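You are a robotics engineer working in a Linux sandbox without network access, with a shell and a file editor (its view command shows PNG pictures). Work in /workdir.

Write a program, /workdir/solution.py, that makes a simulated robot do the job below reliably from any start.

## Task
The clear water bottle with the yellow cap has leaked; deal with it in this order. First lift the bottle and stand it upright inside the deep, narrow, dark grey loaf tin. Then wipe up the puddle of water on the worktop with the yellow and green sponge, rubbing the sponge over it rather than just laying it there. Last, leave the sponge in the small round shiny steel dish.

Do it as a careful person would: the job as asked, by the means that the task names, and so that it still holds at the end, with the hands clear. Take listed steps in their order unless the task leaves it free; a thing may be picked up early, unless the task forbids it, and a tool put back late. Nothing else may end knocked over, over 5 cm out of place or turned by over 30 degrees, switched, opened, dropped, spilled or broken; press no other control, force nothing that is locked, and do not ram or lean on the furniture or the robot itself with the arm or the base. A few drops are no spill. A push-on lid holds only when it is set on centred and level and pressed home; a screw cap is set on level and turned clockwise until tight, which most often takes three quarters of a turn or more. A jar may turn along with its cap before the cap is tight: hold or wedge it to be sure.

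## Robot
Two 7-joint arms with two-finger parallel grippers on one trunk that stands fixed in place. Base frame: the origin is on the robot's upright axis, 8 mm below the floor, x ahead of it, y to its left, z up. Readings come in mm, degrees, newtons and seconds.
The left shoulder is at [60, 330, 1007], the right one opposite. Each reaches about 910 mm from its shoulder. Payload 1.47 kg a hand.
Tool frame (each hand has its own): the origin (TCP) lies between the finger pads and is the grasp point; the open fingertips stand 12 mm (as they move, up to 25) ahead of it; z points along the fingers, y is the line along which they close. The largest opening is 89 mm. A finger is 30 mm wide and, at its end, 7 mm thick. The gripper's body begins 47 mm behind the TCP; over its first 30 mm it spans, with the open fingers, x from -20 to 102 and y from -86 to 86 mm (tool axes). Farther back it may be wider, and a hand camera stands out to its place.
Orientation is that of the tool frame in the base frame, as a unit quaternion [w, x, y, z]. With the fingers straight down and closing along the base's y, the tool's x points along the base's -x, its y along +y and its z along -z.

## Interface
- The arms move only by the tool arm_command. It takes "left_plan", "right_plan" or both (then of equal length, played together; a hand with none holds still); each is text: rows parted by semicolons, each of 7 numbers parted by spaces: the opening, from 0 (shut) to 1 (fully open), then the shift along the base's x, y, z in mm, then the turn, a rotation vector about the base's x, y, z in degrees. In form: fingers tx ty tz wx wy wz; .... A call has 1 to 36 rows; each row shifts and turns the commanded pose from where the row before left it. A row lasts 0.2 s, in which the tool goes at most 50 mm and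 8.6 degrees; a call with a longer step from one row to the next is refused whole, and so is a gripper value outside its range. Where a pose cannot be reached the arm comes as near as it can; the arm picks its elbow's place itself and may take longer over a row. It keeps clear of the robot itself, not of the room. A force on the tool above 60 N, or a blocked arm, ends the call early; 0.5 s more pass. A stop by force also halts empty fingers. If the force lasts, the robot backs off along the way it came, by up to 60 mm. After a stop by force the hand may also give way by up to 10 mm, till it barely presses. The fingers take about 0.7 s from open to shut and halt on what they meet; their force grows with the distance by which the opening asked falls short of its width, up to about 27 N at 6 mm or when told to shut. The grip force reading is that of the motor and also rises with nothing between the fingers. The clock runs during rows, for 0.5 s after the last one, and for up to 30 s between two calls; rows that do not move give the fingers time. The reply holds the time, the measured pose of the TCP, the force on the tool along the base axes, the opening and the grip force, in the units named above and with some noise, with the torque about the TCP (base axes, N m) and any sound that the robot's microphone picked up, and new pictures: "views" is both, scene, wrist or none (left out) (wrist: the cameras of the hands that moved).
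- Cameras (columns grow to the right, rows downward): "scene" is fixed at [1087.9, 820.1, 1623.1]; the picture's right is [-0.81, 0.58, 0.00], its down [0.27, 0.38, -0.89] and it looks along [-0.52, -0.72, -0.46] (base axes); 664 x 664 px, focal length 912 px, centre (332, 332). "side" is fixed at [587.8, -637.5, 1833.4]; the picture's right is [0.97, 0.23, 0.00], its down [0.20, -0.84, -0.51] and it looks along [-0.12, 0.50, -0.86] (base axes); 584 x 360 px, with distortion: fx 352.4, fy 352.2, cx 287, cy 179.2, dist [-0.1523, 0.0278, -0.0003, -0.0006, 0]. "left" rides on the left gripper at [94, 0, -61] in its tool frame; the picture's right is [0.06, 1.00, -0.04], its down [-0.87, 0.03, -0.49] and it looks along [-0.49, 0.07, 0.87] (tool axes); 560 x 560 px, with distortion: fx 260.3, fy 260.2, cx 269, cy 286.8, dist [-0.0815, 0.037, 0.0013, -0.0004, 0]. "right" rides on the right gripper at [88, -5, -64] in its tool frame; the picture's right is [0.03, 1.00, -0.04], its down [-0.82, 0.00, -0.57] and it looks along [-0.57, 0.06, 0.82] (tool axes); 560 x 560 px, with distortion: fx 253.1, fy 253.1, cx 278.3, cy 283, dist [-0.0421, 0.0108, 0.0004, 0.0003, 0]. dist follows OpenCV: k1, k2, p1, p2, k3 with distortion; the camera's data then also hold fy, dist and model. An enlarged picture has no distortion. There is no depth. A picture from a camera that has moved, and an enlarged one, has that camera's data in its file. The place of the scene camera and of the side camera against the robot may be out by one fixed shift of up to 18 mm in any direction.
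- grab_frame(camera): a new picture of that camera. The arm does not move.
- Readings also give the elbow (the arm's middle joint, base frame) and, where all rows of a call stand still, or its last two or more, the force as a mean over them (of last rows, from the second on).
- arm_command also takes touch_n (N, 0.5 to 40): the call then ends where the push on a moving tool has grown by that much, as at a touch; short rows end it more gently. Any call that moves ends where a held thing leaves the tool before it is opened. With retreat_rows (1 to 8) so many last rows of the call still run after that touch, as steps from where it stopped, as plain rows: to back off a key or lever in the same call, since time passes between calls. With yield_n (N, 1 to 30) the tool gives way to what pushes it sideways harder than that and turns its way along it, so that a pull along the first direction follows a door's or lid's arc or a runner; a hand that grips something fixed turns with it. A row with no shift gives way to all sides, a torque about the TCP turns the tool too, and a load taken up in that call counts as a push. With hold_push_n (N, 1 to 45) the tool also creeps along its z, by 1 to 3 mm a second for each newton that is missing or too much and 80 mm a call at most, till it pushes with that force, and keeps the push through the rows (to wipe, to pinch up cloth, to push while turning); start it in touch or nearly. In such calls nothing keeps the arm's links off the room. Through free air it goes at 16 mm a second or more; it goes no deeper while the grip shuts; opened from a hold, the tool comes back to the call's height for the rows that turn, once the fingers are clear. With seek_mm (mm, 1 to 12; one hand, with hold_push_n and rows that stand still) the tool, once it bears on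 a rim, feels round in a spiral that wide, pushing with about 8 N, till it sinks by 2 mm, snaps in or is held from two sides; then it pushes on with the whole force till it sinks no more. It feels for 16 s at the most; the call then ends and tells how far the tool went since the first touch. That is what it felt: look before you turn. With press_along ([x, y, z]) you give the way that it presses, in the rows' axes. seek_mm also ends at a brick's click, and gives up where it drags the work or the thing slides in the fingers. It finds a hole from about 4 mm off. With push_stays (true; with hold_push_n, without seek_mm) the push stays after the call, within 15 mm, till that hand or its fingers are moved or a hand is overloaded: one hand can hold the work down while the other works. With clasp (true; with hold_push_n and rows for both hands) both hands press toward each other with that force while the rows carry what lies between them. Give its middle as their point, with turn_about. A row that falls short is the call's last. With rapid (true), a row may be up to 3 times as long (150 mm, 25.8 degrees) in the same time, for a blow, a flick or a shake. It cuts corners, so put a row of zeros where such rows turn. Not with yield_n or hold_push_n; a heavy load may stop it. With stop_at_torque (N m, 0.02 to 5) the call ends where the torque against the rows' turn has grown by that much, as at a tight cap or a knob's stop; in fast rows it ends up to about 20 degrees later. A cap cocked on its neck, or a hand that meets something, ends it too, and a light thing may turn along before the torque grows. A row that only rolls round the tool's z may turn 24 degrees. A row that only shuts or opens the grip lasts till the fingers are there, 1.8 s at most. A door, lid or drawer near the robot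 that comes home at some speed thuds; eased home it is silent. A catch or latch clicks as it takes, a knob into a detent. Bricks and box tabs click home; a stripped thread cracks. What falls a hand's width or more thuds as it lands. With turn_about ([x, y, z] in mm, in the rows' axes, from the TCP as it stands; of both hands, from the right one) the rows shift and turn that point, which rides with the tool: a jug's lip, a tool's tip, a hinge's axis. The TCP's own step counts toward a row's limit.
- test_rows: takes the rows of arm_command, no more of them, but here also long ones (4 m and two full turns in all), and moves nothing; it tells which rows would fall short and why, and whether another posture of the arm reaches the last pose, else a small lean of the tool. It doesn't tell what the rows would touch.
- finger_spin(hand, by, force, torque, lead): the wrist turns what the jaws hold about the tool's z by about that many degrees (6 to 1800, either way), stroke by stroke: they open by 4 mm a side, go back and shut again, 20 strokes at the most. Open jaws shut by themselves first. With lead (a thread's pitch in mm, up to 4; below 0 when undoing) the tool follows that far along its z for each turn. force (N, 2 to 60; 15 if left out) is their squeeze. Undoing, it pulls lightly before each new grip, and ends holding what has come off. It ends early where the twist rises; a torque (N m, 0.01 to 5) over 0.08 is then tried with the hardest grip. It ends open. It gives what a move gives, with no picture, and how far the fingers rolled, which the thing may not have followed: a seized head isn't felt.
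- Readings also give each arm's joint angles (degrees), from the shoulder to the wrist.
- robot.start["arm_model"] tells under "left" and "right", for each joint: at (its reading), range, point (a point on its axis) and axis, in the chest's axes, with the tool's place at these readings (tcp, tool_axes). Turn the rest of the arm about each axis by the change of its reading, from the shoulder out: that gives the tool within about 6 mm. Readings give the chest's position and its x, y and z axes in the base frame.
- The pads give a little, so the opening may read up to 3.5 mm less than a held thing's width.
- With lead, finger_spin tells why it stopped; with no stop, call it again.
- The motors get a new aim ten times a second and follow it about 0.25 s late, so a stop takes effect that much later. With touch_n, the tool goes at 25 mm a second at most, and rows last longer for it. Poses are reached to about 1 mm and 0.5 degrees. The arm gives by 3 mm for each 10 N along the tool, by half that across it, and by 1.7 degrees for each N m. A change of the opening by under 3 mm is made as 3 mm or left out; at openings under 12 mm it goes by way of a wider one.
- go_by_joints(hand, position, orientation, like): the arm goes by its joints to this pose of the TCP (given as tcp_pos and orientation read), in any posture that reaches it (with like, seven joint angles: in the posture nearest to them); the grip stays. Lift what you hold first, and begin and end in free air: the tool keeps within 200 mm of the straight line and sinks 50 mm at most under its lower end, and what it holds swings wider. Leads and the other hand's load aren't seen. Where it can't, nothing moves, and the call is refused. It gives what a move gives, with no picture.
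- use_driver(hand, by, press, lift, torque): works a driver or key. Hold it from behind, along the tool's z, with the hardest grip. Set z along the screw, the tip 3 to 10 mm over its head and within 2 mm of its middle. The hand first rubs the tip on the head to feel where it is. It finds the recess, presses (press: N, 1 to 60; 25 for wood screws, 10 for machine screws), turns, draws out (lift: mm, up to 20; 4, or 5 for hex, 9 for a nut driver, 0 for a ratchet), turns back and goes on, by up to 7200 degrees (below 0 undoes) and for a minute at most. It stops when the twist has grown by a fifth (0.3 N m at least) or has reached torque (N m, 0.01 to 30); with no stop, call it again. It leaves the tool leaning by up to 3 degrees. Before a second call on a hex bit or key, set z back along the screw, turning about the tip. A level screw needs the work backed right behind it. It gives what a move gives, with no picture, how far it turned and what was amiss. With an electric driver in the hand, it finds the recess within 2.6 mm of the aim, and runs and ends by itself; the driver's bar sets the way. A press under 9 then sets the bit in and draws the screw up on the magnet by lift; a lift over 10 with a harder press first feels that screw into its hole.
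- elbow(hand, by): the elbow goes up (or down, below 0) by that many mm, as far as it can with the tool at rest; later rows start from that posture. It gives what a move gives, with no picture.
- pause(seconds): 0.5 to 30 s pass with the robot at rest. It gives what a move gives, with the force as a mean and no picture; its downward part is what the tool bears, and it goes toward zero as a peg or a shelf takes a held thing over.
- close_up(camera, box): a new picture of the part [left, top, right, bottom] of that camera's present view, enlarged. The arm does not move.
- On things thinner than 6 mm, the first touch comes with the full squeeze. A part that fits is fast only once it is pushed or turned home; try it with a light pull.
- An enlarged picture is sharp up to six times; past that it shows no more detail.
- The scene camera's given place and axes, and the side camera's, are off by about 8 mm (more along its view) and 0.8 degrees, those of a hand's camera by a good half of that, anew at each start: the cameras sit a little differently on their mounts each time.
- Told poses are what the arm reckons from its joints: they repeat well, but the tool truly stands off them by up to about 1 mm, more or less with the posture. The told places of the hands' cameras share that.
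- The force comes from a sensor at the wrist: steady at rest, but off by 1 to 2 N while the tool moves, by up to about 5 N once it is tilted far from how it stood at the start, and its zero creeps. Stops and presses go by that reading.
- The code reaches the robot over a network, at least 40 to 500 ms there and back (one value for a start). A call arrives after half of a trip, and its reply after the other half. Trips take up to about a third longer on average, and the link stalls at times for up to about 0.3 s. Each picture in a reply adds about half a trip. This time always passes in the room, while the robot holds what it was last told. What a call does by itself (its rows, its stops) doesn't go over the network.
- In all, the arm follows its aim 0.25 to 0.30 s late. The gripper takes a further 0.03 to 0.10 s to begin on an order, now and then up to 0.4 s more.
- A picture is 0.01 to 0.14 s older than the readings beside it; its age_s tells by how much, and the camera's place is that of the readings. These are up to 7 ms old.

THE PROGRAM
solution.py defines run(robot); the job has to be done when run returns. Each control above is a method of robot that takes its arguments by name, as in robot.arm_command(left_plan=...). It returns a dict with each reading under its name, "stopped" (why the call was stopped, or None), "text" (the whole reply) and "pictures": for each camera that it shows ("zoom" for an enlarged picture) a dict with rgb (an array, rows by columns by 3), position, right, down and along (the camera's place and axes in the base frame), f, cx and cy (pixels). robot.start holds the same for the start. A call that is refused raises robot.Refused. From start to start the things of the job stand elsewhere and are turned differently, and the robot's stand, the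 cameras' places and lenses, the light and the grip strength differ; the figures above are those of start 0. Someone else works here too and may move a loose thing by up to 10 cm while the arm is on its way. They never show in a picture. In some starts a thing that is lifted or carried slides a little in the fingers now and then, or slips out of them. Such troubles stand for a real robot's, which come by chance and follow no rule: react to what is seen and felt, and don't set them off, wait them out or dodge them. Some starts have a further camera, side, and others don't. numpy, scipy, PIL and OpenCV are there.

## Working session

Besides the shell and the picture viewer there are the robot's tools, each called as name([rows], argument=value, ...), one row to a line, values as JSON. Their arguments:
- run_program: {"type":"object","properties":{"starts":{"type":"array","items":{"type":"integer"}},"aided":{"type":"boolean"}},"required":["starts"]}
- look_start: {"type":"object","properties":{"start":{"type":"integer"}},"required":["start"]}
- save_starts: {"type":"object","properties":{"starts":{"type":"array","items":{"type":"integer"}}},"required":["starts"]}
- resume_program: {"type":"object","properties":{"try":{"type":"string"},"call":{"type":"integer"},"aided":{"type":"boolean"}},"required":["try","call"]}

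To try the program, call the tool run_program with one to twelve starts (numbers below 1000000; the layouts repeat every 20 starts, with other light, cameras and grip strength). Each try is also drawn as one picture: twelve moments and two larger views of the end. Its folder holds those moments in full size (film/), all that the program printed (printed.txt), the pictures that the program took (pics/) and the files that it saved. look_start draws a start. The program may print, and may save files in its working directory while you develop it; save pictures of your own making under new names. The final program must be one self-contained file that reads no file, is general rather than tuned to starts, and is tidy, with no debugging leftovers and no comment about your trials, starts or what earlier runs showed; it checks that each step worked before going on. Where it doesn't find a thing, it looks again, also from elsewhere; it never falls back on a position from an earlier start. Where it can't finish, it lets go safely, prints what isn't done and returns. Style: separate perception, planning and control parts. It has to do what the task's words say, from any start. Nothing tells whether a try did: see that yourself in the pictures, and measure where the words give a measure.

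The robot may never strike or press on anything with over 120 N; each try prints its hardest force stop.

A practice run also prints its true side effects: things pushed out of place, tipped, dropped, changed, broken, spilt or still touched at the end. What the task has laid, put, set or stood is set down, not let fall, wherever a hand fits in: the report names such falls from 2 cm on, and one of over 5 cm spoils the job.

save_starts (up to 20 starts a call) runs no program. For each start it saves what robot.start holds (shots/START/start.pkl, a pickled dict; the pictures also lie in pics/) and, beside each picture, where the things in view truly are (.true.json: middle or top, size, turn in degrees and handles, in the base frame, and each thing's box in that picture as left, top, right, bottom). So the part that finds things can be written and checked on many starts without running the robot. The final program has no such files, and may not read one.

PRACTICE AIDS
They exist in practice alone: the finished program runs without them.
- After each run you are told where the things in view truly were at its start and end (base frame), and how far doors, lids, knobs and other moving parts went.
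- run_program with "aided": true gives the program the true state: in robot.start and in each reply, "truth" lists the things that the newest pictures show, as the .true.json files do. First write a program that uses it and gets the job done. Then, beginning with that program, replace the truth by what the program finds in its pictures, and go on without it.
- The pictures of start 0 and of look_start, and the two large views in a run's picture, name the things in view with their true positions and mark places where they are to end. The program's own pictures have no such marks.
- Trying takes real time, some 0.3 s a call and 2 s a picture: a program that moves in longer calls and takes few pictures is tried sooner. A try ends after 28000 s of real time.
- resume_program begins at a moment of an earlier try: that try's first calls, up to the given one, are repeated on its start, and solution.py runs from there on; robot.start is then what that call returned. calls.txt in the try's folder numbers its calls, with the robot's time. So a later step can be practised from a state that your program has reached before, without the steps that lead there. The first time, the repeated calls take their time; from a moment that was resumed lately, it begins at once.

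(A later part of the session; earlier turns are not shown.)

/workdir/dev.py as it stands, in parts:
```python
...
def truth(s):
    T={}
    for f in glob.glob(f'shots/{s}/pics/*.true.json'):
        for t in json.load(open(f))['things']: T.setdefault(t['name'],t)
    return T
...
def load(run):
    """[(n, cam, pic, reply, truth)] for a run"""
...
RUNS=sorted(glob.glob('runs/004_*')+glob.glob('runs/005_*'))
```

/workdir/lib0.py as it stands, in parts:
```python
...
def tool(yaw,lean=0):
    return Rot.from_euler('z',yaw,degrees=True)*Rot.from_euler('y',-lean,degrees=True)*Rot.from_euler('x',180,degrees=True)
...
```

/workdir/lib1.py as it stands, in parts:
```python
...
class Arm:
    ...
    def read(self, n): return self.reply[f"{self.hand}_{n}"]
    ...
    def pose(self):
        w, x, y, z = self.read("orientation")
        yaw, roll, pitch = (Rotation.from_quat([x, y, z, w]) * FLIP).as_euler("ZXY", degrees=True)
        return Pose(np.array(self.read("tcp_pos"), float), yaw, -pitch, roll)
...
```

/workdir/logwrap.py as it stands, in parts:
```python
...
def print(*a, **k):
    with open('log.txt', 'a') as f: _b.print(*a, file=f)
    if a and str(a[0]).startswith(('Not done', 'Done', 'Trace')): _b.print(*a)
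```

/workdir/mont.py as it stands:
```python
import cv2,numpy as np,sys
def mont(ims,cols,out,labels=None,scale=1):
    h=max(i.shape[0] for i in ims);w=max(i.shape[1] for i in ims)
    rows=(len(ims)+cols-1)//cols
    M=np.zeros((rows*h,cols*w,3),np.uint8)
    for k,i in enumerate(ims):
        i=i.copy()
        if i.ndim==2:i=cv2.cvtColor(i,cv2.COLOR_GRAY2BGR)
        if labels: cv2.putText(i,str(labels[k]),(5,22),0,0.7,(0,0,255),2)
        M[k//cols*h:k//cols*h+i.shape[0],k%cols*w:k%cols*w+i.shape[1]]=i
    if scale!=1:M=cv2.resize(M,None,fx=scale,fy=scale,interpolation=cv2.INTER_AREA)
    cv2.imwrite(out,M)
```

View /workdir/v/a.png

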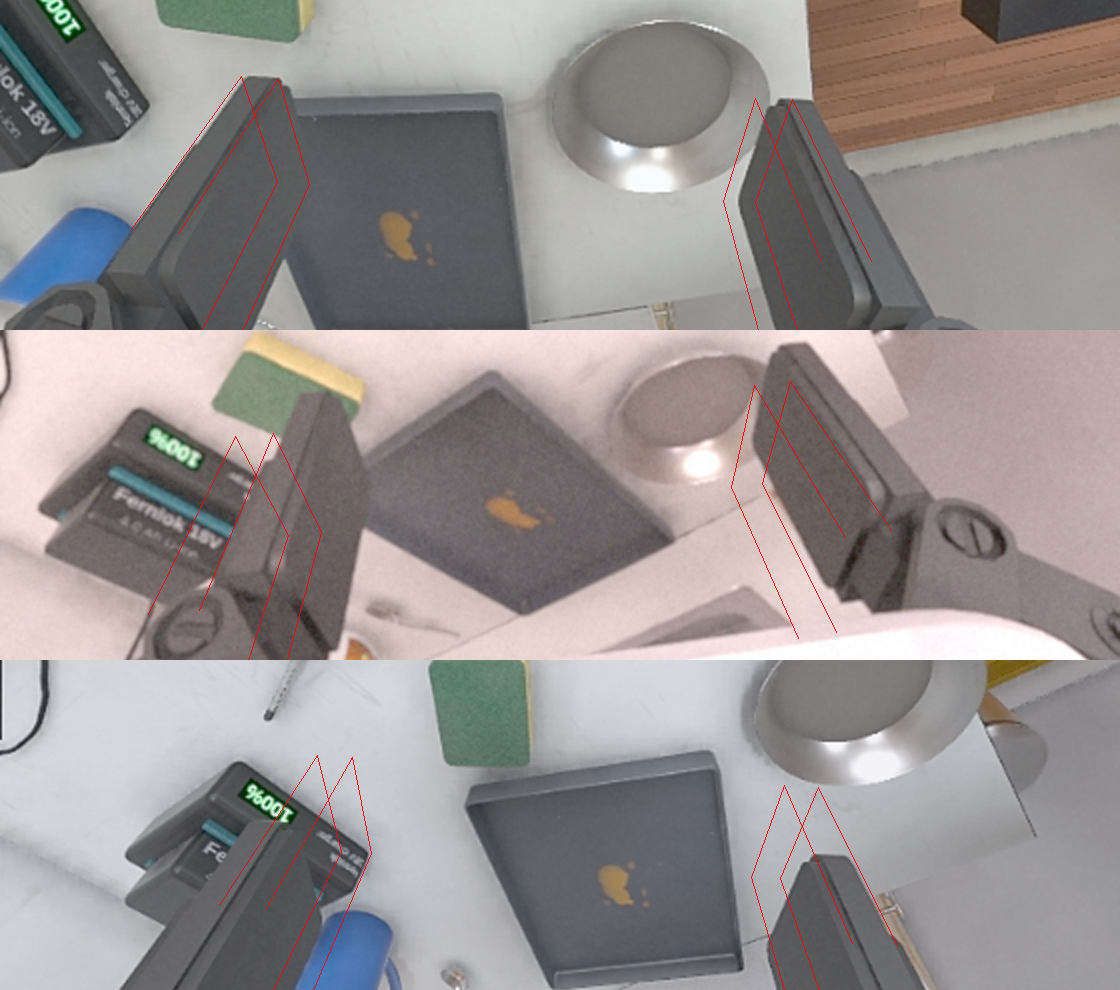

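```bash
cd /workdir; mkdir -p src; cat > src/00_head.py <<'E'
"""Stand the leaking bottle in the loaf tin, rub up the puddle, leave the sponge in the dish.

The file has five parts: geometry, perception, planning, control and the job itself.
Lengths are in mm, angles in degrees, forces in N, places in the robot's base frame.
"""
import itertools
import math
from dataclasses import dataclass, replace
from functools import cached_property

import cv2
import numpy as np
from scipy import ndimage
from scipy.optimize import least_squares
from scipy.spatial.transform import Rotation

# Rough figures that the searches start from; the true ones are measured.
WORKTOP_GUESS = 914.0
BOTTLE_HEIGHT, BOTTLE_RADIUS = 194.0, 31.0
CAP_HEIGHT, CAP_RADIUS = 12.5, 15.2
TIN_SIZE = np.array([239.0, 124.0, 67.0])
DISH_RADIUS, DISH_FLOOR_RADIUS, DISH_HEIGHT = 75.0, 54.0, 32.0
SPONGE_SIZE = np.array([92.0, 64.0, 32.0])

FULL_OPENING = 89.0


# ======================================================================================
# Geometry
# ======================================================================================

UP = np.array([0.0, 0.0, 1.0])
FLIP = Rotation.from_euler("x", 180, degrees=True)


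def wrap(angle, period=360.0):
    return (angle + period / 2) % period - period / 2


def heading(vector):
    return math.degrees(math.atan2(vector[1], vector[0]))


def direction(angle):
    return np.array([math.cos(math.radians(angle)), math.sin(math.radians(angle)), 0.0])


def level_distance(a, b):
    return math.hypot(a[0] - b[0], a[1] - b[1])


def at_height(point, z):
    return np.array([point[0], point[1], z], float)


def unit(vectors):
    return vectors / np.maximum(np.linalg.norm(vectors, axis=-1, keepdims=True), 1e-9)


def turned(points, yaw):
    return points @ np.array([direction(yaw), direction(yaw + 90), UP])


def circle(radius, count=72):
    angles = np.linspace(0, 2 * np.pi, count, endpoint=False)
    return radius * np.stack([np.cos(angles), np.sin(angles), 0 * angles], -1)


def rounded_rectangle(length, width, corner, counts=(24, 12)):
    """Outline points, anticlockwise; counts are for a long and a short side."""
    a, b = length / 2 - corner, width / 2 - corner
    centres = np.array([[a, b, 0], [-a, b, 0], [-a, -b, 0], [a, -b, 0], [a, b, 0]])
    ring = circle(corner, 12)
    parts = []
    for i in range(4):
        parts.append(centres[i] + ring[3 * i + 1:3 * i + 3])
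        parts.append(np.linspace(centres[i], centres[i + 1], counts[i % 2]) + ring[(3 * i + 3) % 12])
    return np.concatenate(parts)


def box_points(box, spacing=math.inf):
    """A lattice through a box given as three (low, high) pairs; by default its corners."""
    ticks = [np.linspace(lo, hi, 2 + int(abs(hi - lo) / spacing)) for lo, hi in box]
    return np.array(list(itertools.product(*ticks)))


def fingertip_lead(opening):
    """How far the fingertips stand ahead of the TCP; they swing forward as they close."""
    return math.sqrt(55.0 ** 2 - (opening / 2 - 9.0) ** 2) - 30.0


def jaw_boxes(opening):
    """The two fingers and their two linkages, as boxes in the tool frame."""
    half, tip = opening / 2, fingertip_lead(opening)
    fingers = [((-15, 15), (s * half, s * (half + 11)), (tip - 42, tip)) for s in (-1, 1)]
    links = [((-16, 16), (s * max(half - 22, 0), s * (half + 41)), (-70, tip - 36)) for s in (-1, 1)]
    return fingers + links


@dataclass(frozen=True)
class Pose:
    """A tool pose. With no pitch and roll the fingers point down and yaw is the heading of the
    camera's side. Pitch leans the fingers toward that heading; roll tips the closing line."""
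    p: np.ndarray
    yaw: float
    pitch: float = 0.0
    roll: float = 0.0

    @cached_property
    def rotation(self):
        return Rotation.from_euler("ZXY", [self.yaw, self.roll, -self.pitch], degrees=True) * FLIP

    @cached_property
    def axes(self):
        return self.rotation.as_matrix()

    def at(self, p):
        return replace(self, p=np.asarray(p, float))

    def raised(self, height):
        return self.at(self.p + height * UP)

    def backed(self, distance):
        return self.at(self.p - distance * self.axes[:, 2])

    def to_base(self, points):
        return np.asarray(points) @ self.axes.T + self.p

    def to_tool(self, points):
        return (np.asarray(points) - self.p) @ self.axes


@dataclass(frozen=True)
class Grid:
    """A level square raster about a point; columns run along x, rows along y."""
    centre: np.ndarray
    half: float
    step: float

    @cached_property
    def points(self):
        ticks = np.arange(-self.half, self.half + self.step / 2, self.step)
        x, y = np.meshgrid(ticks, ticks)
        return (np.stack([x, y, 0 * x], -1) + self.centre).astype(np.float32)

    def to_base(self, cells):
        xy = np.asarray(cells, float) * self.step - self.half + self.centre[:2]
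        return np.concatenate([xy, np.full(xy.shape[:-1] + (1,), self.centre[2])], -1)

    def to_cells(self, points):
        return (np.asarray(points)[..., :2] - self.centre[:2] + self.half) / self.step

    def mask_of(self, outline):
        mask = np.zeros(self.points.shape[:2], np.uint8)
        return cv2.fillPoly(mask, [np.round(self.to_cells(outline)).astype(np.int32)], 1) > 0


E
cat > src/10_view.py <<'E'
# ======================================================================================
# Perception: hand cameras
# ======================================================================================

def sample(image, pixels):
    """Bilinear values of an image at an array of (column, row) places."""
    flat = np.asarray(pixels, np.float32).reshape(-1, 2)
    padded = np.pad(flat, ((0, -len(flat) % 1024), (0, 0))).reshape(-1, 1024, 2)
    values = cv2.remap(image, padded, None, cv2.INTER_LINEAR, borderMode=cv2.BORDER_REPLICATE)
    return values.reshape(-1, *image.shape[2:])[:len(flat)].reshape(pixels.shape[:-1] + image.shape[2:])


def blur(image, sigma):
    return cv2.GaussianBlur(image.astype(np.float32), (0, 0), sigma)


def grow(mask, radius):
    """Widen a mask by so many cells, or shrink it if the radius is negative."""
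    disc = cv2.getStructuringElement(cv2.MORPH_ELLIPSE, (2 * abs(round(radius)) + 1,) * 2)
    return (cv2.dilate if radius > 0 else cv2.erode)(mask.astype(np.uint8), disc) > 0


def blobs(mask, least):
    """The outer contours of a mask's patches that cover at least so many cells."""
    contours, _ = cv2.findContours(mask.astype(np.uint8), cv2.RETR_EXTERNAL, cv2.CHAIN_APPROX_NONE)
    return [c[:, 0] for c in contours if cv2.contourArea(c) >= least]


class View:
    """One picture of a hand camera, placed by the latest estimate of that camera's mount."""

    def __init__(self, picture, tool, opening, mount, load=None):
        self.rgb = np.asarray(picture["rgb"], np.uint8)
        self.tool, self.opening, self.mount, self.load = tool, opening, mount, load
        self.told_position = np.array(picture["position"], float)
        self.told_axes = np.array([picture[name] for name in ("right", "down", "along")], float)
        self.focal = np.array([picture["f"], picture.get("fy") or picture["f"]], float)
        self.middle = np.array([picture["cx"], picture["cy"]], float)
        self.dist = np.zeros(5) if picture.get("dist") is None else np.array(picture["dist"], float)

    @property
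    def position(self):
        return self.told_position + self.mount.shift @ self.told_axes

    @property
    def axes(self):
        return self.mount.turn @ self.told_axes

    def project(self, points):
        local = (points - self.position) @ self.axes.T
        depth = np.maximum(local[..., 2], 1.0)
        x, y = local[..., 0] / depth, local[..., 1] / depth
        k1, k2, p1, p2, k3 = self.dist
        r2 = np.minimum(x * x + y * y, 3.0)
        gain = 1 + r2 * (k1 + r2 * (k2 + r2 * k3)) + 2 * np.clip(p1 * y + p2 * x, -0.01, 0.01)
        return np.stack([x * gain + p2 * r2, y * gain + p1 * r2], -1) * self.focal + self.middle

    def local_rays(self, pixels):
        flat = ((np.asarray(pixels, float) - self.middle) / self.focal).reshape(-1, 1, 2)
        ideal = cv2.undistortPoints(flat, np.eye(3), self.dist)[:, 0]
        return unit(np.column_stack([ideal, np.ones(len(ideal))]))

    def rays(self, pixels):
        return self.local_rays(pixels) @ self.axes

    def on_level(self, pixels, z):
        rays = self.rays(pixels)
        return self.position + rays * ((z - self.position[2]) / np.minimum(rays[:, 2:], -0.05))

    def silhouette(self, points):
        hull = cv2.convexHull(np.clip(self.project(points), -4000, 4000).astype(np.int32))
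        return cv2.fillConvexPoly(np.zeros(self.rgb.shape[:2], np.uint8), hull, 1) > 0

    @cached_property
    def open_view(self):
        """1 where the picture shows the room, 0 on its border, the gripper and what that holds."""
        hidden = np.ones(self.rgb.shape[:2], bool)
        hidden[1:-1, 1:-1] = False
        for box in jaw_boxes(self.opening) + [((-28, 28), (-56, 56), (-80, -45))]:
            hidden |= self.silhouette(box_points(box, 25))
        if self.load is not None:
            hidden |= self.silhouette(self.tool.to_base(self.load))
        return (~grow(hidden, 5)).astype(np.float32)

    def shows(self, points):
        return sample(self.open_view, self.project(points)) > 0.99

    @cached_property
    def colour(self):
        """The picture scaled so that the bare worktop, its commonest pale grey, reads (1, 1, 1)."""
        image = blur(self.rgb, 0.7)
        pixels = image[::4, ::4][self.open_view[::4, ::4] > 0]
        pale = pixels[(pixels.min(1) > 0.68 * pixels.max(1)) & (pixels.max(1) > 60)]
        if len(pale) < 50:
            return image / 170.0
        low, high = np.percentile(pale.sum(1), [55, 92])
        return image / np.median(pale[(pale.sum(1) >= low) & (pale.sum(1) <= high)], axis=0)

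    @cached_property
    def log_colour(self):
        return np.log(self.colour + 0.08)

    def flattened(self, image, grid):
        """An image of this view laid onto a level grid, and the cells that the view shows."""
        pixels = self.project(grid.points)
        return sample(image, pixels), sample(self.open_view, pixels) > 0.99

    def field(self, z, step):
        """A grid over what the view shows of a level."""
        return Grid(self.on_level([self.middle - [0, 60]], z)[0], 1.35 * (self.position[2] - z) + 40, step)

    @cached_property
    def landmarks(self):
        """Rays (camera axes) and descriptors of distinct spots, found in a view from above."""
        grid = self.field(WORKTOP_GUESS, 1.4)
        flat, shown = self.flattened(cv2.cvtColor(self.rgb, cv2.COLOR_RGB2GRAY), grid)
        flat = (255 * np.sqrt(flat / 255)).astype(np.uint8)
        finder = cv2.SIFT_create(700, contrastThreshold=0.015)
        spots, descriptors = finder.detectAndCompute(flat, grow(shown, -6).astype(np.uint8))
        if len(spots) < 8:
            return None
        return self.local_rays(self.project(grid.to_base([spot.pt for spot in spots]))), descriptors


def ray_gaps(first, second, first_rays, second_rays):
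    """Where pairs of rays from two views pass each other: signed gaps and middle points."""
    a, b = first_rays @ first.axes, second_rays @ second.axes
    base, normal = second.position - first.position, np.cross(a, b)
    sine = np.maximum(np.linalg.norm(normal, axis=1), 1e-6)
    along = (np.cross(base, b) * normal).sum(1) / sine ** 2
    return normal @ base / sine, first.position + a * along[:, None]


def fingertip_outline(opening):
    """Points on the fingertips' outline as the hand camera sees it, and the way out of the
    finger at each (tool frame)."""
    half, tip = opening / 2, fingertip_lead(opening)
    edges = [((-15, half + FT[0], tip - 28), (-15, half + FT[0], tip - 5), 10, (-1, -1, 0)),
             ((-10, half + FT[1], tip), (10, half + FT[1], tip), 10, (0, -1, 1)),
             ((FT[2], half + 2.5, tip), (FT[2], half + 5.5, tip), 6, (1, 0, 1)),
             ((15, half + FT[3], tip - 10), (15, half + FT[3], tip - 4), 6, (1, 1, 0))]
    points = np.concatenate([np.linspace(a, b, count) for a, b, count, _ in edges])
    outward = unit(np.concatenate([np.tile(way, (count, 1)) for _, _, count, way in edges]))
    return np.concatenate([points, points * [1, -1, 1]]), np.concatenate([outward, outward * [1, -1, 1]])

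FT = [0, 0, 14, 7]

class Mount:
    """How a hand camera truly sits, against its told place: a shift and a turn in its own axes.

    The open fingertips in its pictures give the shift; spots seen from several poses give both."""

    def __init__(self):
        self.shift, self.turn = np.zeros(3), np.eye(3)
        self.views, self.matches = [], []
        self.finger_weight = 1.0

    def learn(self, view):
        self.views.append(view)
        fingers = self._find_fingertips()
        self._solve(fingers)
        for earlier in self.views[-6:-1]:
            self._match(earlier, view)
        self._solve(fingers)

    def _find_fingertips(self):
        view = self.views[-1]
        brightest = np.log(blur(np.max([v.rgb.max(2) for v in self.views], axis=0), 1.0) + 25)
        points, outward = fingertip_outline(view.opening)
        edge = view.tool.to_base(points)
        along = np.gradient(view.project(edge).reshape(-1, 2, 2), axis=1).reshape(-1, 2)
        normals = unit(along[:, ::-1] * [1, -1])
        away = view.project(view.tool.to_base(points + outward)) - view.project(edge)
        normals *= np.sign((normals * away).sum(1, keepdims=True))
        best = np.zeros(3)
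        for span, spacing, reach in ((26, 2.0, 4.0), (3, 0.5, 1.5)):
            shifts = best + box_points([(-span, span)] * 3, spacing)
            pixels = view.project(edge - ((shifts - self.mount_shift()) @ view.told_axes)[:, None])
            rise = sample(brightest, pixels + reach * normals) - sample(brightest, pixels - reach * normals)
            pick = np.argmax(np.minimum(rise, 0.7).mean(1))
            best = shifts[pick]
        clear = rise[pick] > 0.15
        self.fshift = best
        return view, edge[clear], pixels[pick][clear], normals[clear]

    def mount_shift(self):
        return self.shift

    def _match(self, first, second):
        if None in (first.landmarks, second.landmarks) or np.linalg.norm(first.position - second.position) < 50:
            return
        pairs = cv2.BFMatcher().knnMatch(first.landmarks[1], second.landmarks[1], k=2)
        pairs = np.array([(a.queryIdx, a.trainIdx) for a, b in pairs if a.distance < 0.75 * b.distance])
        if len(pairs) == 0:
            return
        a, b = first.landmarks[0][pairs[:, 0]], second.landmarks[0][pairs[:, 1]]
        gaps, points = ray_gaps(first, second, a, b)
        good = (np.abs(gaps) < 15) & (np.abs(points[:, 2] - WORKTOP_GUESS - 30) < 80)
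        if good.sum() >= 4:
            self.matches.append((first, second, a[good], b[good]))

    def _solve(self, fingers):
        view, edge, pixels, normals = fingers

        def errors(x):
            self.shift, self.turn = x[:3], Rotation.from_rotvec(x[3:], degrees=True).as_matrix()
            tips = ((view.project(edge) - pixels) * normals).sum(1) * self.finger_weight
            gaps = [ray_gaps(*match)[0] for match in self.matches]
            softened = [np.sign(g) * np.sqrt(np.log1p(np.square(g / 0.8))) for g in gaps]
            return np.concatenate([x[:3] / 5, x[3:] / 0.25, tips / 2, *softened])

        start = np.r_[self.shift, Rotation.from_matrix(self.turn).as_rotvec(degrees=True)]
        errors(least_squares(errors, start).x)


E
cat >> dev.py <<'E'
import importlib,sys
def build():
    open('core.py','w').write(''.join(open(f).read() for f in sorted(glob.glob('src/*.py'))))
    import core;return core
def mkpose(S,r,h):
    w,x,y,z=r[h+'_orientation']
    yaw,roll,pitch=(Rotation.from_quat([x,y,z,w])*S.FLIP).as_euler('ZXY',degrees=True)
    return S.Pose(np.array(r[h+'_tcp_pos']),yaw,-pitch,roll)
np.set_printoptions(precision=1,suppress=True,linewidth=200)
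E
cat > t_cal.py <<'E'
from dev import *
import time
S=build()
RES=[]
for run in RUNS:
    D=load(run)
    for h in('left','right'):
        m=S.Mount();t=time.process_time()
        for n,cam,p,r,T in D:
            if cam==h and r[h+'_opening']>85 and r[h+'_tcp_pos'][2]>1150 and n<45:
                m.learn(S.View(p,mkpose(S,r,h),r[h+'_opening'],m))
        if len(m.views)<3: continue
        a=np.r_[m.shift];ra=Rotation.from_matrix(m.turn).as_rotvec(degrees=True)
        f=m._find_fingertips();m.finger_weight=0;m._solve(f)
        g=np.concatenate([S.ray_gaps(*x)[0] for x in m.matches])
        print(run[-7:],h[0],len(g),round(np.median(abs(g)),2),len(f[1]),'joint',a,ra*10,'BA-joint',m.shift-a,(Rotation.from_matrix(m.turn).as_rotvec(degrees=True)-ra)*10,round(time.process_time()-t))
        RES.append(m.shift-a)
print(np.mean(RES,0),np.std(RES,0))
E
python3 t_cal.py
```

```text
start12 l 390 0.67 64 joint [ 2.2 -0.6  5.1] [-2.4 -5.1 -0.5] BA-joint [ 0.5 -0.9 -0.9] [1.3 0.4 0.2] 7
start12 r 204 0.45 64 joint [2.7 2.1 6.8] [-1.1 -4.  -2.4] BA-joint [ 1.7 -0.8  0.2] [0.7 1.7 1.4] 7
start19 l 416 0.67 64 joint [ 0.8  5.4 -5.9] [ 0.1 -0.1  1. ] BA-joint [ 0.3 -0.2 -0.7] [0.4 0.3 0.2] 8
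start19 r 131 0.79 64 joint [-1.5  2.4  4.6] [5.7 1.2 0.4] BA-joint [ 1.   2.3 -2.4] [-0.6  1.7  1. ] 8
start24 l 399 0.57 64 joint [1.2 2.2 2.8] [ 2.9 -0.9  1.9] BA-joint [-0.   0.5 -3.2] [ 0.9 -0.1 -0.2] 15Traceback (most recent call last):
  File "/workdir/t_cal.py", line 15, in <module>
    g=np.concatenate([S.ray_gaps(*x)[0] for x in m.matches])
ValueError: need at least one array to concatenate
```

```bash
cd /workdir; ls src; sed -i 's/if len(m.views)<3: continue/if len(m.views)<3 or not m.matches: continue/' t_cal.py; OMP_NUM_THREADS=1 OPENBLAS_NUM_THREADS=1 python3 t_cal.py 2>&1 | tail -n +6
```

```text
00_head.py
10_view.py
start28 r 617 0.73 64 joint [-1.5 -1.4 -3. ] [-1.3 -3.5  1.8] BA-joint [ 0.5  1.  -1. ] [-0.8  0.5  0.3] 15
_start1 l 226 0.58 64 joint [-2.2  1.7  2.1] [-1.7 -0.7 -0.7] BA-joint [-1.6  0.1 -1.6] [ 0.5 -1.7 -0.5] 8
_start1 r 276 0.62 64 joint [ 1.8 -5.   1.6] [1.7 3.1 4.3] BA-joint [ 0.4  1.2 -1.8] [-0.9  0.3  0.2] 6
start11 l 217 1.04 64 joint [-6.9  6.6 -9.5] [ 1.3  0.8 -1.8] BA-joint [ 0.2  0.1 -2.5] [ 0.6 -0.1 -0.1] 8
start11 r 330 0.37 64 joint [ 1.6 -0.6  7.6] [ 3.2 -1.6  1.1] BA-joint [-1.5  2.  -1.4] [-2.1 -1.8 -1.3] 6
start15 l 323 0.5 64 joint [ 1.7 -5.3 14.8] [-3.  -5.1  3.2] BA-joint [ 0.8  0.9 -3.7] [ 0.5  0.4 -0.2] 8
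start15 r 588 0.52 64 joint [ 0.6 -0.9 -9.4] [ 3.3 -0.2 -5.5] BA-joint [-0.3  0.7 -2. ] [-0.3 -0.2 -0.4] 7
start16 l 231 0.45 64 joint [ 0.7 -2.2  6.3] [ 5.6 -2.4  5.9] BA-joint [ 0.8  0.9 -2.1] [-0.   0.6 -0.1] 7
start16 r 228 0.34 64 joint [ 2.1 -3.1 -3. ] [ 8.8  1.4 -0.9] BA-joint [0.3 0.3 0.7] [-0.1  0.3  0.3] 6
_start2 l 266 0.74 64 joint [ 1.6 -0.6  2.1] [-1.8 -3.4 -0.2] BA-joint [ 0.  -0.1  0.2] [0.1 0.  0. ] 8
_start2 r 207 0.54 64 joint [2.2 1.  3.4] [-3.9 -5.  -0.6] BA-joint [ 0.5 -2.  -1.7] [ 2.1  0.5 -0.4] 7
_start3 l 191 0.78 64 joint [ 1.7 -1.1 -6.1] [ 4.9 -4.2 -0.2] BA-joint [ 0.4  0.1 -0.5] [0.  0.3 0.1] 8
_start3 r 303 0.79 64 joint [-3.1 -4.7  1.5] [4.4 0.2 3.3] BA-joint [ 0.   0.7 -1.7] [-0.7  0.1 -0.2] 7
start30 l 206 0.98 64 joint [ 0.3 -1.1  2.1] [4.7 1.8 1.5] BA-joint [ 0.3  0.1 -1.5] [ 0.2  0.1 -0. ] 7
start30 r 310 0.72 64 joint [-0.6 -3.3  2.6] [-1.9  3.9 -1. ] BA-joint [ 0.2  0.6 -2. ] [0.4 0.4 0.2] 7
start40 l 373 0.64 64 joint [-0.7 -1.3  0.8] [ 1.9  0.8 -6. ] BA-joint [-0.3  0.1 -1.2] [ 0.2 -0.3 -0.3] 8
start40 r 438 0.33 64 joint [ 2.1 -3.7 -3. ] [ 3.6  2.6 -1.1] BA-joint [-0.4 -0.1 -0.8] [ 0.3 -0.3 -0.4] 7
_start5 l 309 0.85 64 joint [-2.8 -1.2  6.5] [-0.5 -1.9  4.6] BA-joint [ 0.1  0.8 -2. ] [-0.2  0.  -0.3] 8
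_start5 r 340 0.39 64 joint [ 4.2  0.4 -5.4] [-0.9 -3.5  2.7] BA-joint [-0.1  2.1  0.1] [-1.7  0.   0.1] 6
_start6 l 227 0.81 64 joint [ 0.3 -7.   5.6] [5.6 2.3 0.2] BA-joint [ 0.1  1.7 -3.1] [-1.  -0.3 -0.6] 7
_start6 r 537 0.39 64 joint [-1.3 -2.4  9.2] [-2.5 -4.  -4.8] BA-joint [-0.1  0.5 -1.8] [-0.1  0.1  0. ] 7
_start7 l 176 0.71 64 joint [-0.4 -0.3  7.3] [-1.8 -2.1 -0.6] BA-joint [ 0.4 -0.2 -1.2] [ 0.7  0.1 -0. ] 7
_start7 r 198 0.61 64 joint [-0.7  0.1  6.2] [-4.  -0.5  8.2] BA-joint [ 0.3 -0.  -1.4] [ 0.6  0.4 -0. ] 6
_start9 l 212 0.87 64 joint [ 6.5  1.2 14. ] [-1.6 -2.2  1.3] BA-joint [ 0.1  1.5 -3.9] [-0.2 -0.1 -0.3] 7
_start9 r 172 0.7 64 joint [ 0.7 -0.3 15.4] [-5.1 -0.4 -5.4] BA-joint [ 1.4 -0.4 -1.7] [0.8 1.6 1.5] 6
[ 0.2  0.5 -1.6] [0.7 0.9 1.1]
```

```bash
cd /workdir; python3 - <<'E'
import re
s=open('src/10_view.py').read()
s=s.replace("""    half, tip = opening / 2, fingertip_lead(opening)
    edges = [((-15, half + FT[0], tip - 28), (-15, half + FT[0], tip - 5), 10, (-1, -1, 0)),
             ((-10, half + FT[1], tip), (10, half + FT[1], tip), 10, (0, -1, 1)),
             ((FT[2], half + 2.5, tip), (FT[2], half + 5.5, tip), 6, (1, 0, 1)),
             ((15, half + FT[3], tip - 10), (15, half + FT[3], tip - 4), 6, (1, 1, 0))]""",
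"""    half, tip = opening / 2 + 0.5, fingertip_lead(opening)
    edges = [((-15, half, tip - 28), (-15, half, tip - 5), 10, (-1, -1, 0)),
             ((-10, half, tip), (10, half, tip), 10, (0, -1, 1)),
             ((14, half + 2.5, tip), (14, half + 5.5, tip), 6, (1, 0, 1)),
             ((15, half + 7, tip - 10), (15, half + 7, tip - 4), 6, (1, 1, 0))]""")
s=s.replace("\nFT = [0, 0, 14, 7]\n","\n")
s=s.replace("        self.finger_weight = 1.0\n","").replace(" * self.finger_weight","").replace("self.mount_shift()","self.shift").replace("        self.fshift = best\n","")
s=s.replace("    def mount_shift(self):\n        return self.shift\n\n","")
s=s.replace("x[:3] / 5, x[3:] / 0.25","x[:3] / [4, 4, 10], x[3:] / 0.4")
s=s.replace("""        for span, spacing, reach in ((26, 2.0, 4.0), (3, 0.5, 1.5)):
            shifts = best + box_points([(-span, span)] * 3, spacing)""","""        for span, spacing, reach in ((14, 2.0, 4.0), (2, 0.5, 1.5)):
            shifts = best + box_points([(-span, span), (-span, span), (-2 * span, 2 * span)], spacing)""")
open('src/10_view.py','w').write(s)
E
cat >> dev.py <<'E'
os.environ['OMP_NUM_THREADS']='1'
def views(S,run):
    """calibrated views: [(n, hand, view, truth)]"""
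    D=load(run);f=run+'/mounts.pkl';M={h:S.Mount() for h in('left','right')}
    if not os.path.exists(f):
        for n,h,p,r,T in D:
            if h in M and r[h+'_opening']>85 and r[h+'_tcp_pos'][2]>1150 and len(M[h].views)<8:
                M[h].learn(S.View(p,mkpose(S,r,h),r[h+'_opening'],M[h]))
        pickle.dump({h:(m.shift,m.turn) for h,m in M.items()},open(f,'wb'))
    for h,(s,t) in pickle.load(open(f,'rb')).items(): M[h].shift,M[h].turn=s,t
    out=[]
    for n,h,p,r,T in D:
        if h in M:
            q=mkpose(S,r,h);ld=None
            if 25<r[h+'_opening']<35: ld=q.to_tool(np.concatenate([q.p+S.circle(33)-[0,0,z] for z in(60,185)]+[q.p+S.circle(18)+[0,0,10]]))
            out.append((n,h,S.View(p,q,r[h+'_opening'],M[h],ld),T))
    return out
PUD=[(163,183),(174,178),(191,189),(167,189),(182,157),(190,166),(152,163),(180,176),(179,167),(166,190),(157,170),(188,196),(195,163),(164,191),(188,180),(174,160),(220,179),(157,168),(195,178),(191,167)]
CEN=[(563,-21),(542,49),(546,35),(561,-37),(337,430),(467,87),(501,-32),(500,81),(404,-311),(529,36),(494,-47),(525,90),(520,48),(550,-13),(469,113),(508,78),(491,182),(553,13),(497,80),(491,-19)]
def pud(run):
    k=int(run.split('start')[-1])%20;return np.array([CEN[k][0]+300-1.6*PUD[k][1],CEN[k][1]+300-1.6*PUD[k][0],truth(k)['loaf tin']['foot_top_z'][0]])
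E
export OMP_NUM_THREADS=1 OPENBLAS_NUM_THREADS=1; rm -f v/a.png; python3 - <<'E'
from dev import *
S=build();ims=[];lab=[]
def hsv(c): return cv2.cvtColor(np.float32(c).reshape(1,1,3),cv2.COLOR_RGB2HSV)[0,0]*[1,100,100]
A={}
for run in RUNS:
    V=views(S,run);C={}
    for n,h,v,T in V:
        z0=T['loaf tin']['foot_top_z'][0];b=T['water bottle']
        P={'cap':[*b['centre'][:2],b['foot_top_z'][1]],'green':[*T['sponge']['centre'][:2],z0+31],'tin':[*T['loaf tin']['centre'][:2],z0+60],'pud':pud(run),'dish':T['steel parts dish']['centre']}
        for k,p in P.items():
            pts=np.array(p)+S.circle(7,12)
            if v.shows(pts).all(): C.setdefault(k,[]).append(hsv(np.median(S.sample(v.colour,v.project(pts)),0)))
        H=cv2.cvtColor(v.colour.astype(np.float32),cv2.COLOR_RGB2HSV);m=(H[...,1]>0.4)&(H[...,0]<70)&(H[...,2]>0.3)
        if m.mean()>0.1 and n: C.setdefault('floor',[]).append(np.percentile(H[m],70,axis=0)*[1,100,100])
        if h=='left' and n==0 or 0: pass
    print(run[-7:],'cap',np.percentile(C['cap'],[0,100],axis=0).T.round().tolist(),'floor',np.percentile(C['floor'],[0,100],axis=0).T.round().tolist())
    for k in C: A.setdefault(k,[]).extend(C[k])
    n,h,v,T=V[-6];u=v.project(np.array(T['lid']['centre'])).astype(int)
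    ims.append(v.rgb[u[1]-110:u[1]+70,u[0]-90:u[0]+90,::-1]);lab.append(run[-2:])
for k in A: print(k,np.percentile(A[k],[2,50,98],axis=0).T.round().tolist())
mont(ims,8,'v/a.png',lab)
E
```

```text
start12 cap [[43.0, 55.0], [33.0, 76.0], [56.0, 116.0]] floor [[23.0, 25.0], [52.0, 57.0], [65.0, 91.0]]
start19 cap [[16.0, 223.0], [4.0, 81.0], [18.0, 139.0]] floor [[38.0, 41.0], [63.0, 74.0], [70.0, 115.0]]
start24 cap [[41.0, 61.0], [54.0, 78.0], [58.0, 129.0]] floor [[34.0, 38.0], [75.0, 85.0], [77.0, 128.0]]
start28 cap [[41.0, 350.0], [2.0, 87.0], [20.0, 145.0]] floor [[10.0, 33.0], [46.0, 56.0], [70.0, 95.0]]
_start1 cap [[36.0, 49.0], [7.0, 83.0], [18.0, 133.0]] floor [[18.0, 19.0], [53.0, 60.0], [74.0, 92.0]]
start11 cap [[43.0, 352.0], [9.0, 80.0], [48.0, 119.0]] floor [[26.0, 31.0], [75.0, 81.0], [75.0, 100.0]]
start15 cap [[38.0, 49.0], [39.0, 83.0], [57.0, 142.0]] floor [[39.0, 41.0], [90.0, 98.0], [72.0, 95.0]]
start16 cap [[44.0, 58.0], [29.0, 90.0], [46.0, 122.0]] floor [[15.0, 22.0], [63.0, 71.0], [92.0, 115.0]]
_start2 cap [[41.0, 220.0], [3.0, 86.0], [74.0, 127.0]] floor [[12.0, 16.0], [51.0, 59.0], [88.0, 120.0]]
_start3 cap [[43.0, 57.0], [19.0, 90.0], [63.0, 143.0]] floor [[28.0, 30.0], [83.0, 88.0], [80.0, 110.0]]
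start30 cap [[39.0, 50.0], [28.0, 82.0], [62.0, 157.0]] floor [[33.0, 35.0], [80.0, 86.0], [65.0, 108.0]]
start40 cap [[40.0, 49.0], [36.0, 79.0], [57.0, 137.0]] floor [[38.0, 41.0], [87.0, 92.0], [76.0, 105.0]]
_start5 cap [[40.0, 49.0], [32.0, 70.0], [49.0, 129.0]] floor [[30.0, 33.0], [76.0, 91.0], [88.0, 123.0]]
_start6 cap [[42.0, 54.0], [8.0, 80.0], [18.0, 118.0]] floor [[15.0, 22.0], [58.0, 67.0], [86.0, 120.0]]
_start7 cap [[31.0, 53.0], [18.0, 86.0], [59.0, 139.0]] floor [[25.0, 28.0], [72.0, 79.0], [77.0, 116.0]]
_start9 cap [[29.0, 83.0], [11.0, 76.0], [24.0, 120.0]] floor [[23.0, 28.0], [64.0, 73.0], [79.0, 110.0]]
green [[16.0, 134.0, 291.0], [4.0, 39.0, 47.0], [23.0, 43.0, 54.0]]
tin [[6.0, 232.0, 348.0], [1.0, 4.0, 11.0], [11.0, 34.0, 62.0]]
pud [[144.0, 193.0, 225.0], [2.0, 5.0, 7.0], [42.0, 85.0, 114.0]]
dish [[6.0, 25.0, 202.0], [2.0, 12.0, 20.0], [22.0, 52.0, 119.0]]
floor [[11.0, 28.0, 41.0], [47.0, 74.0, 98.0], [71.0, 95.0, 117.0]]
cap [[31.0, 46.0, 221.0], [4.0, 70.0, 89.0], [20.0, 107.0, 147.0]]
```

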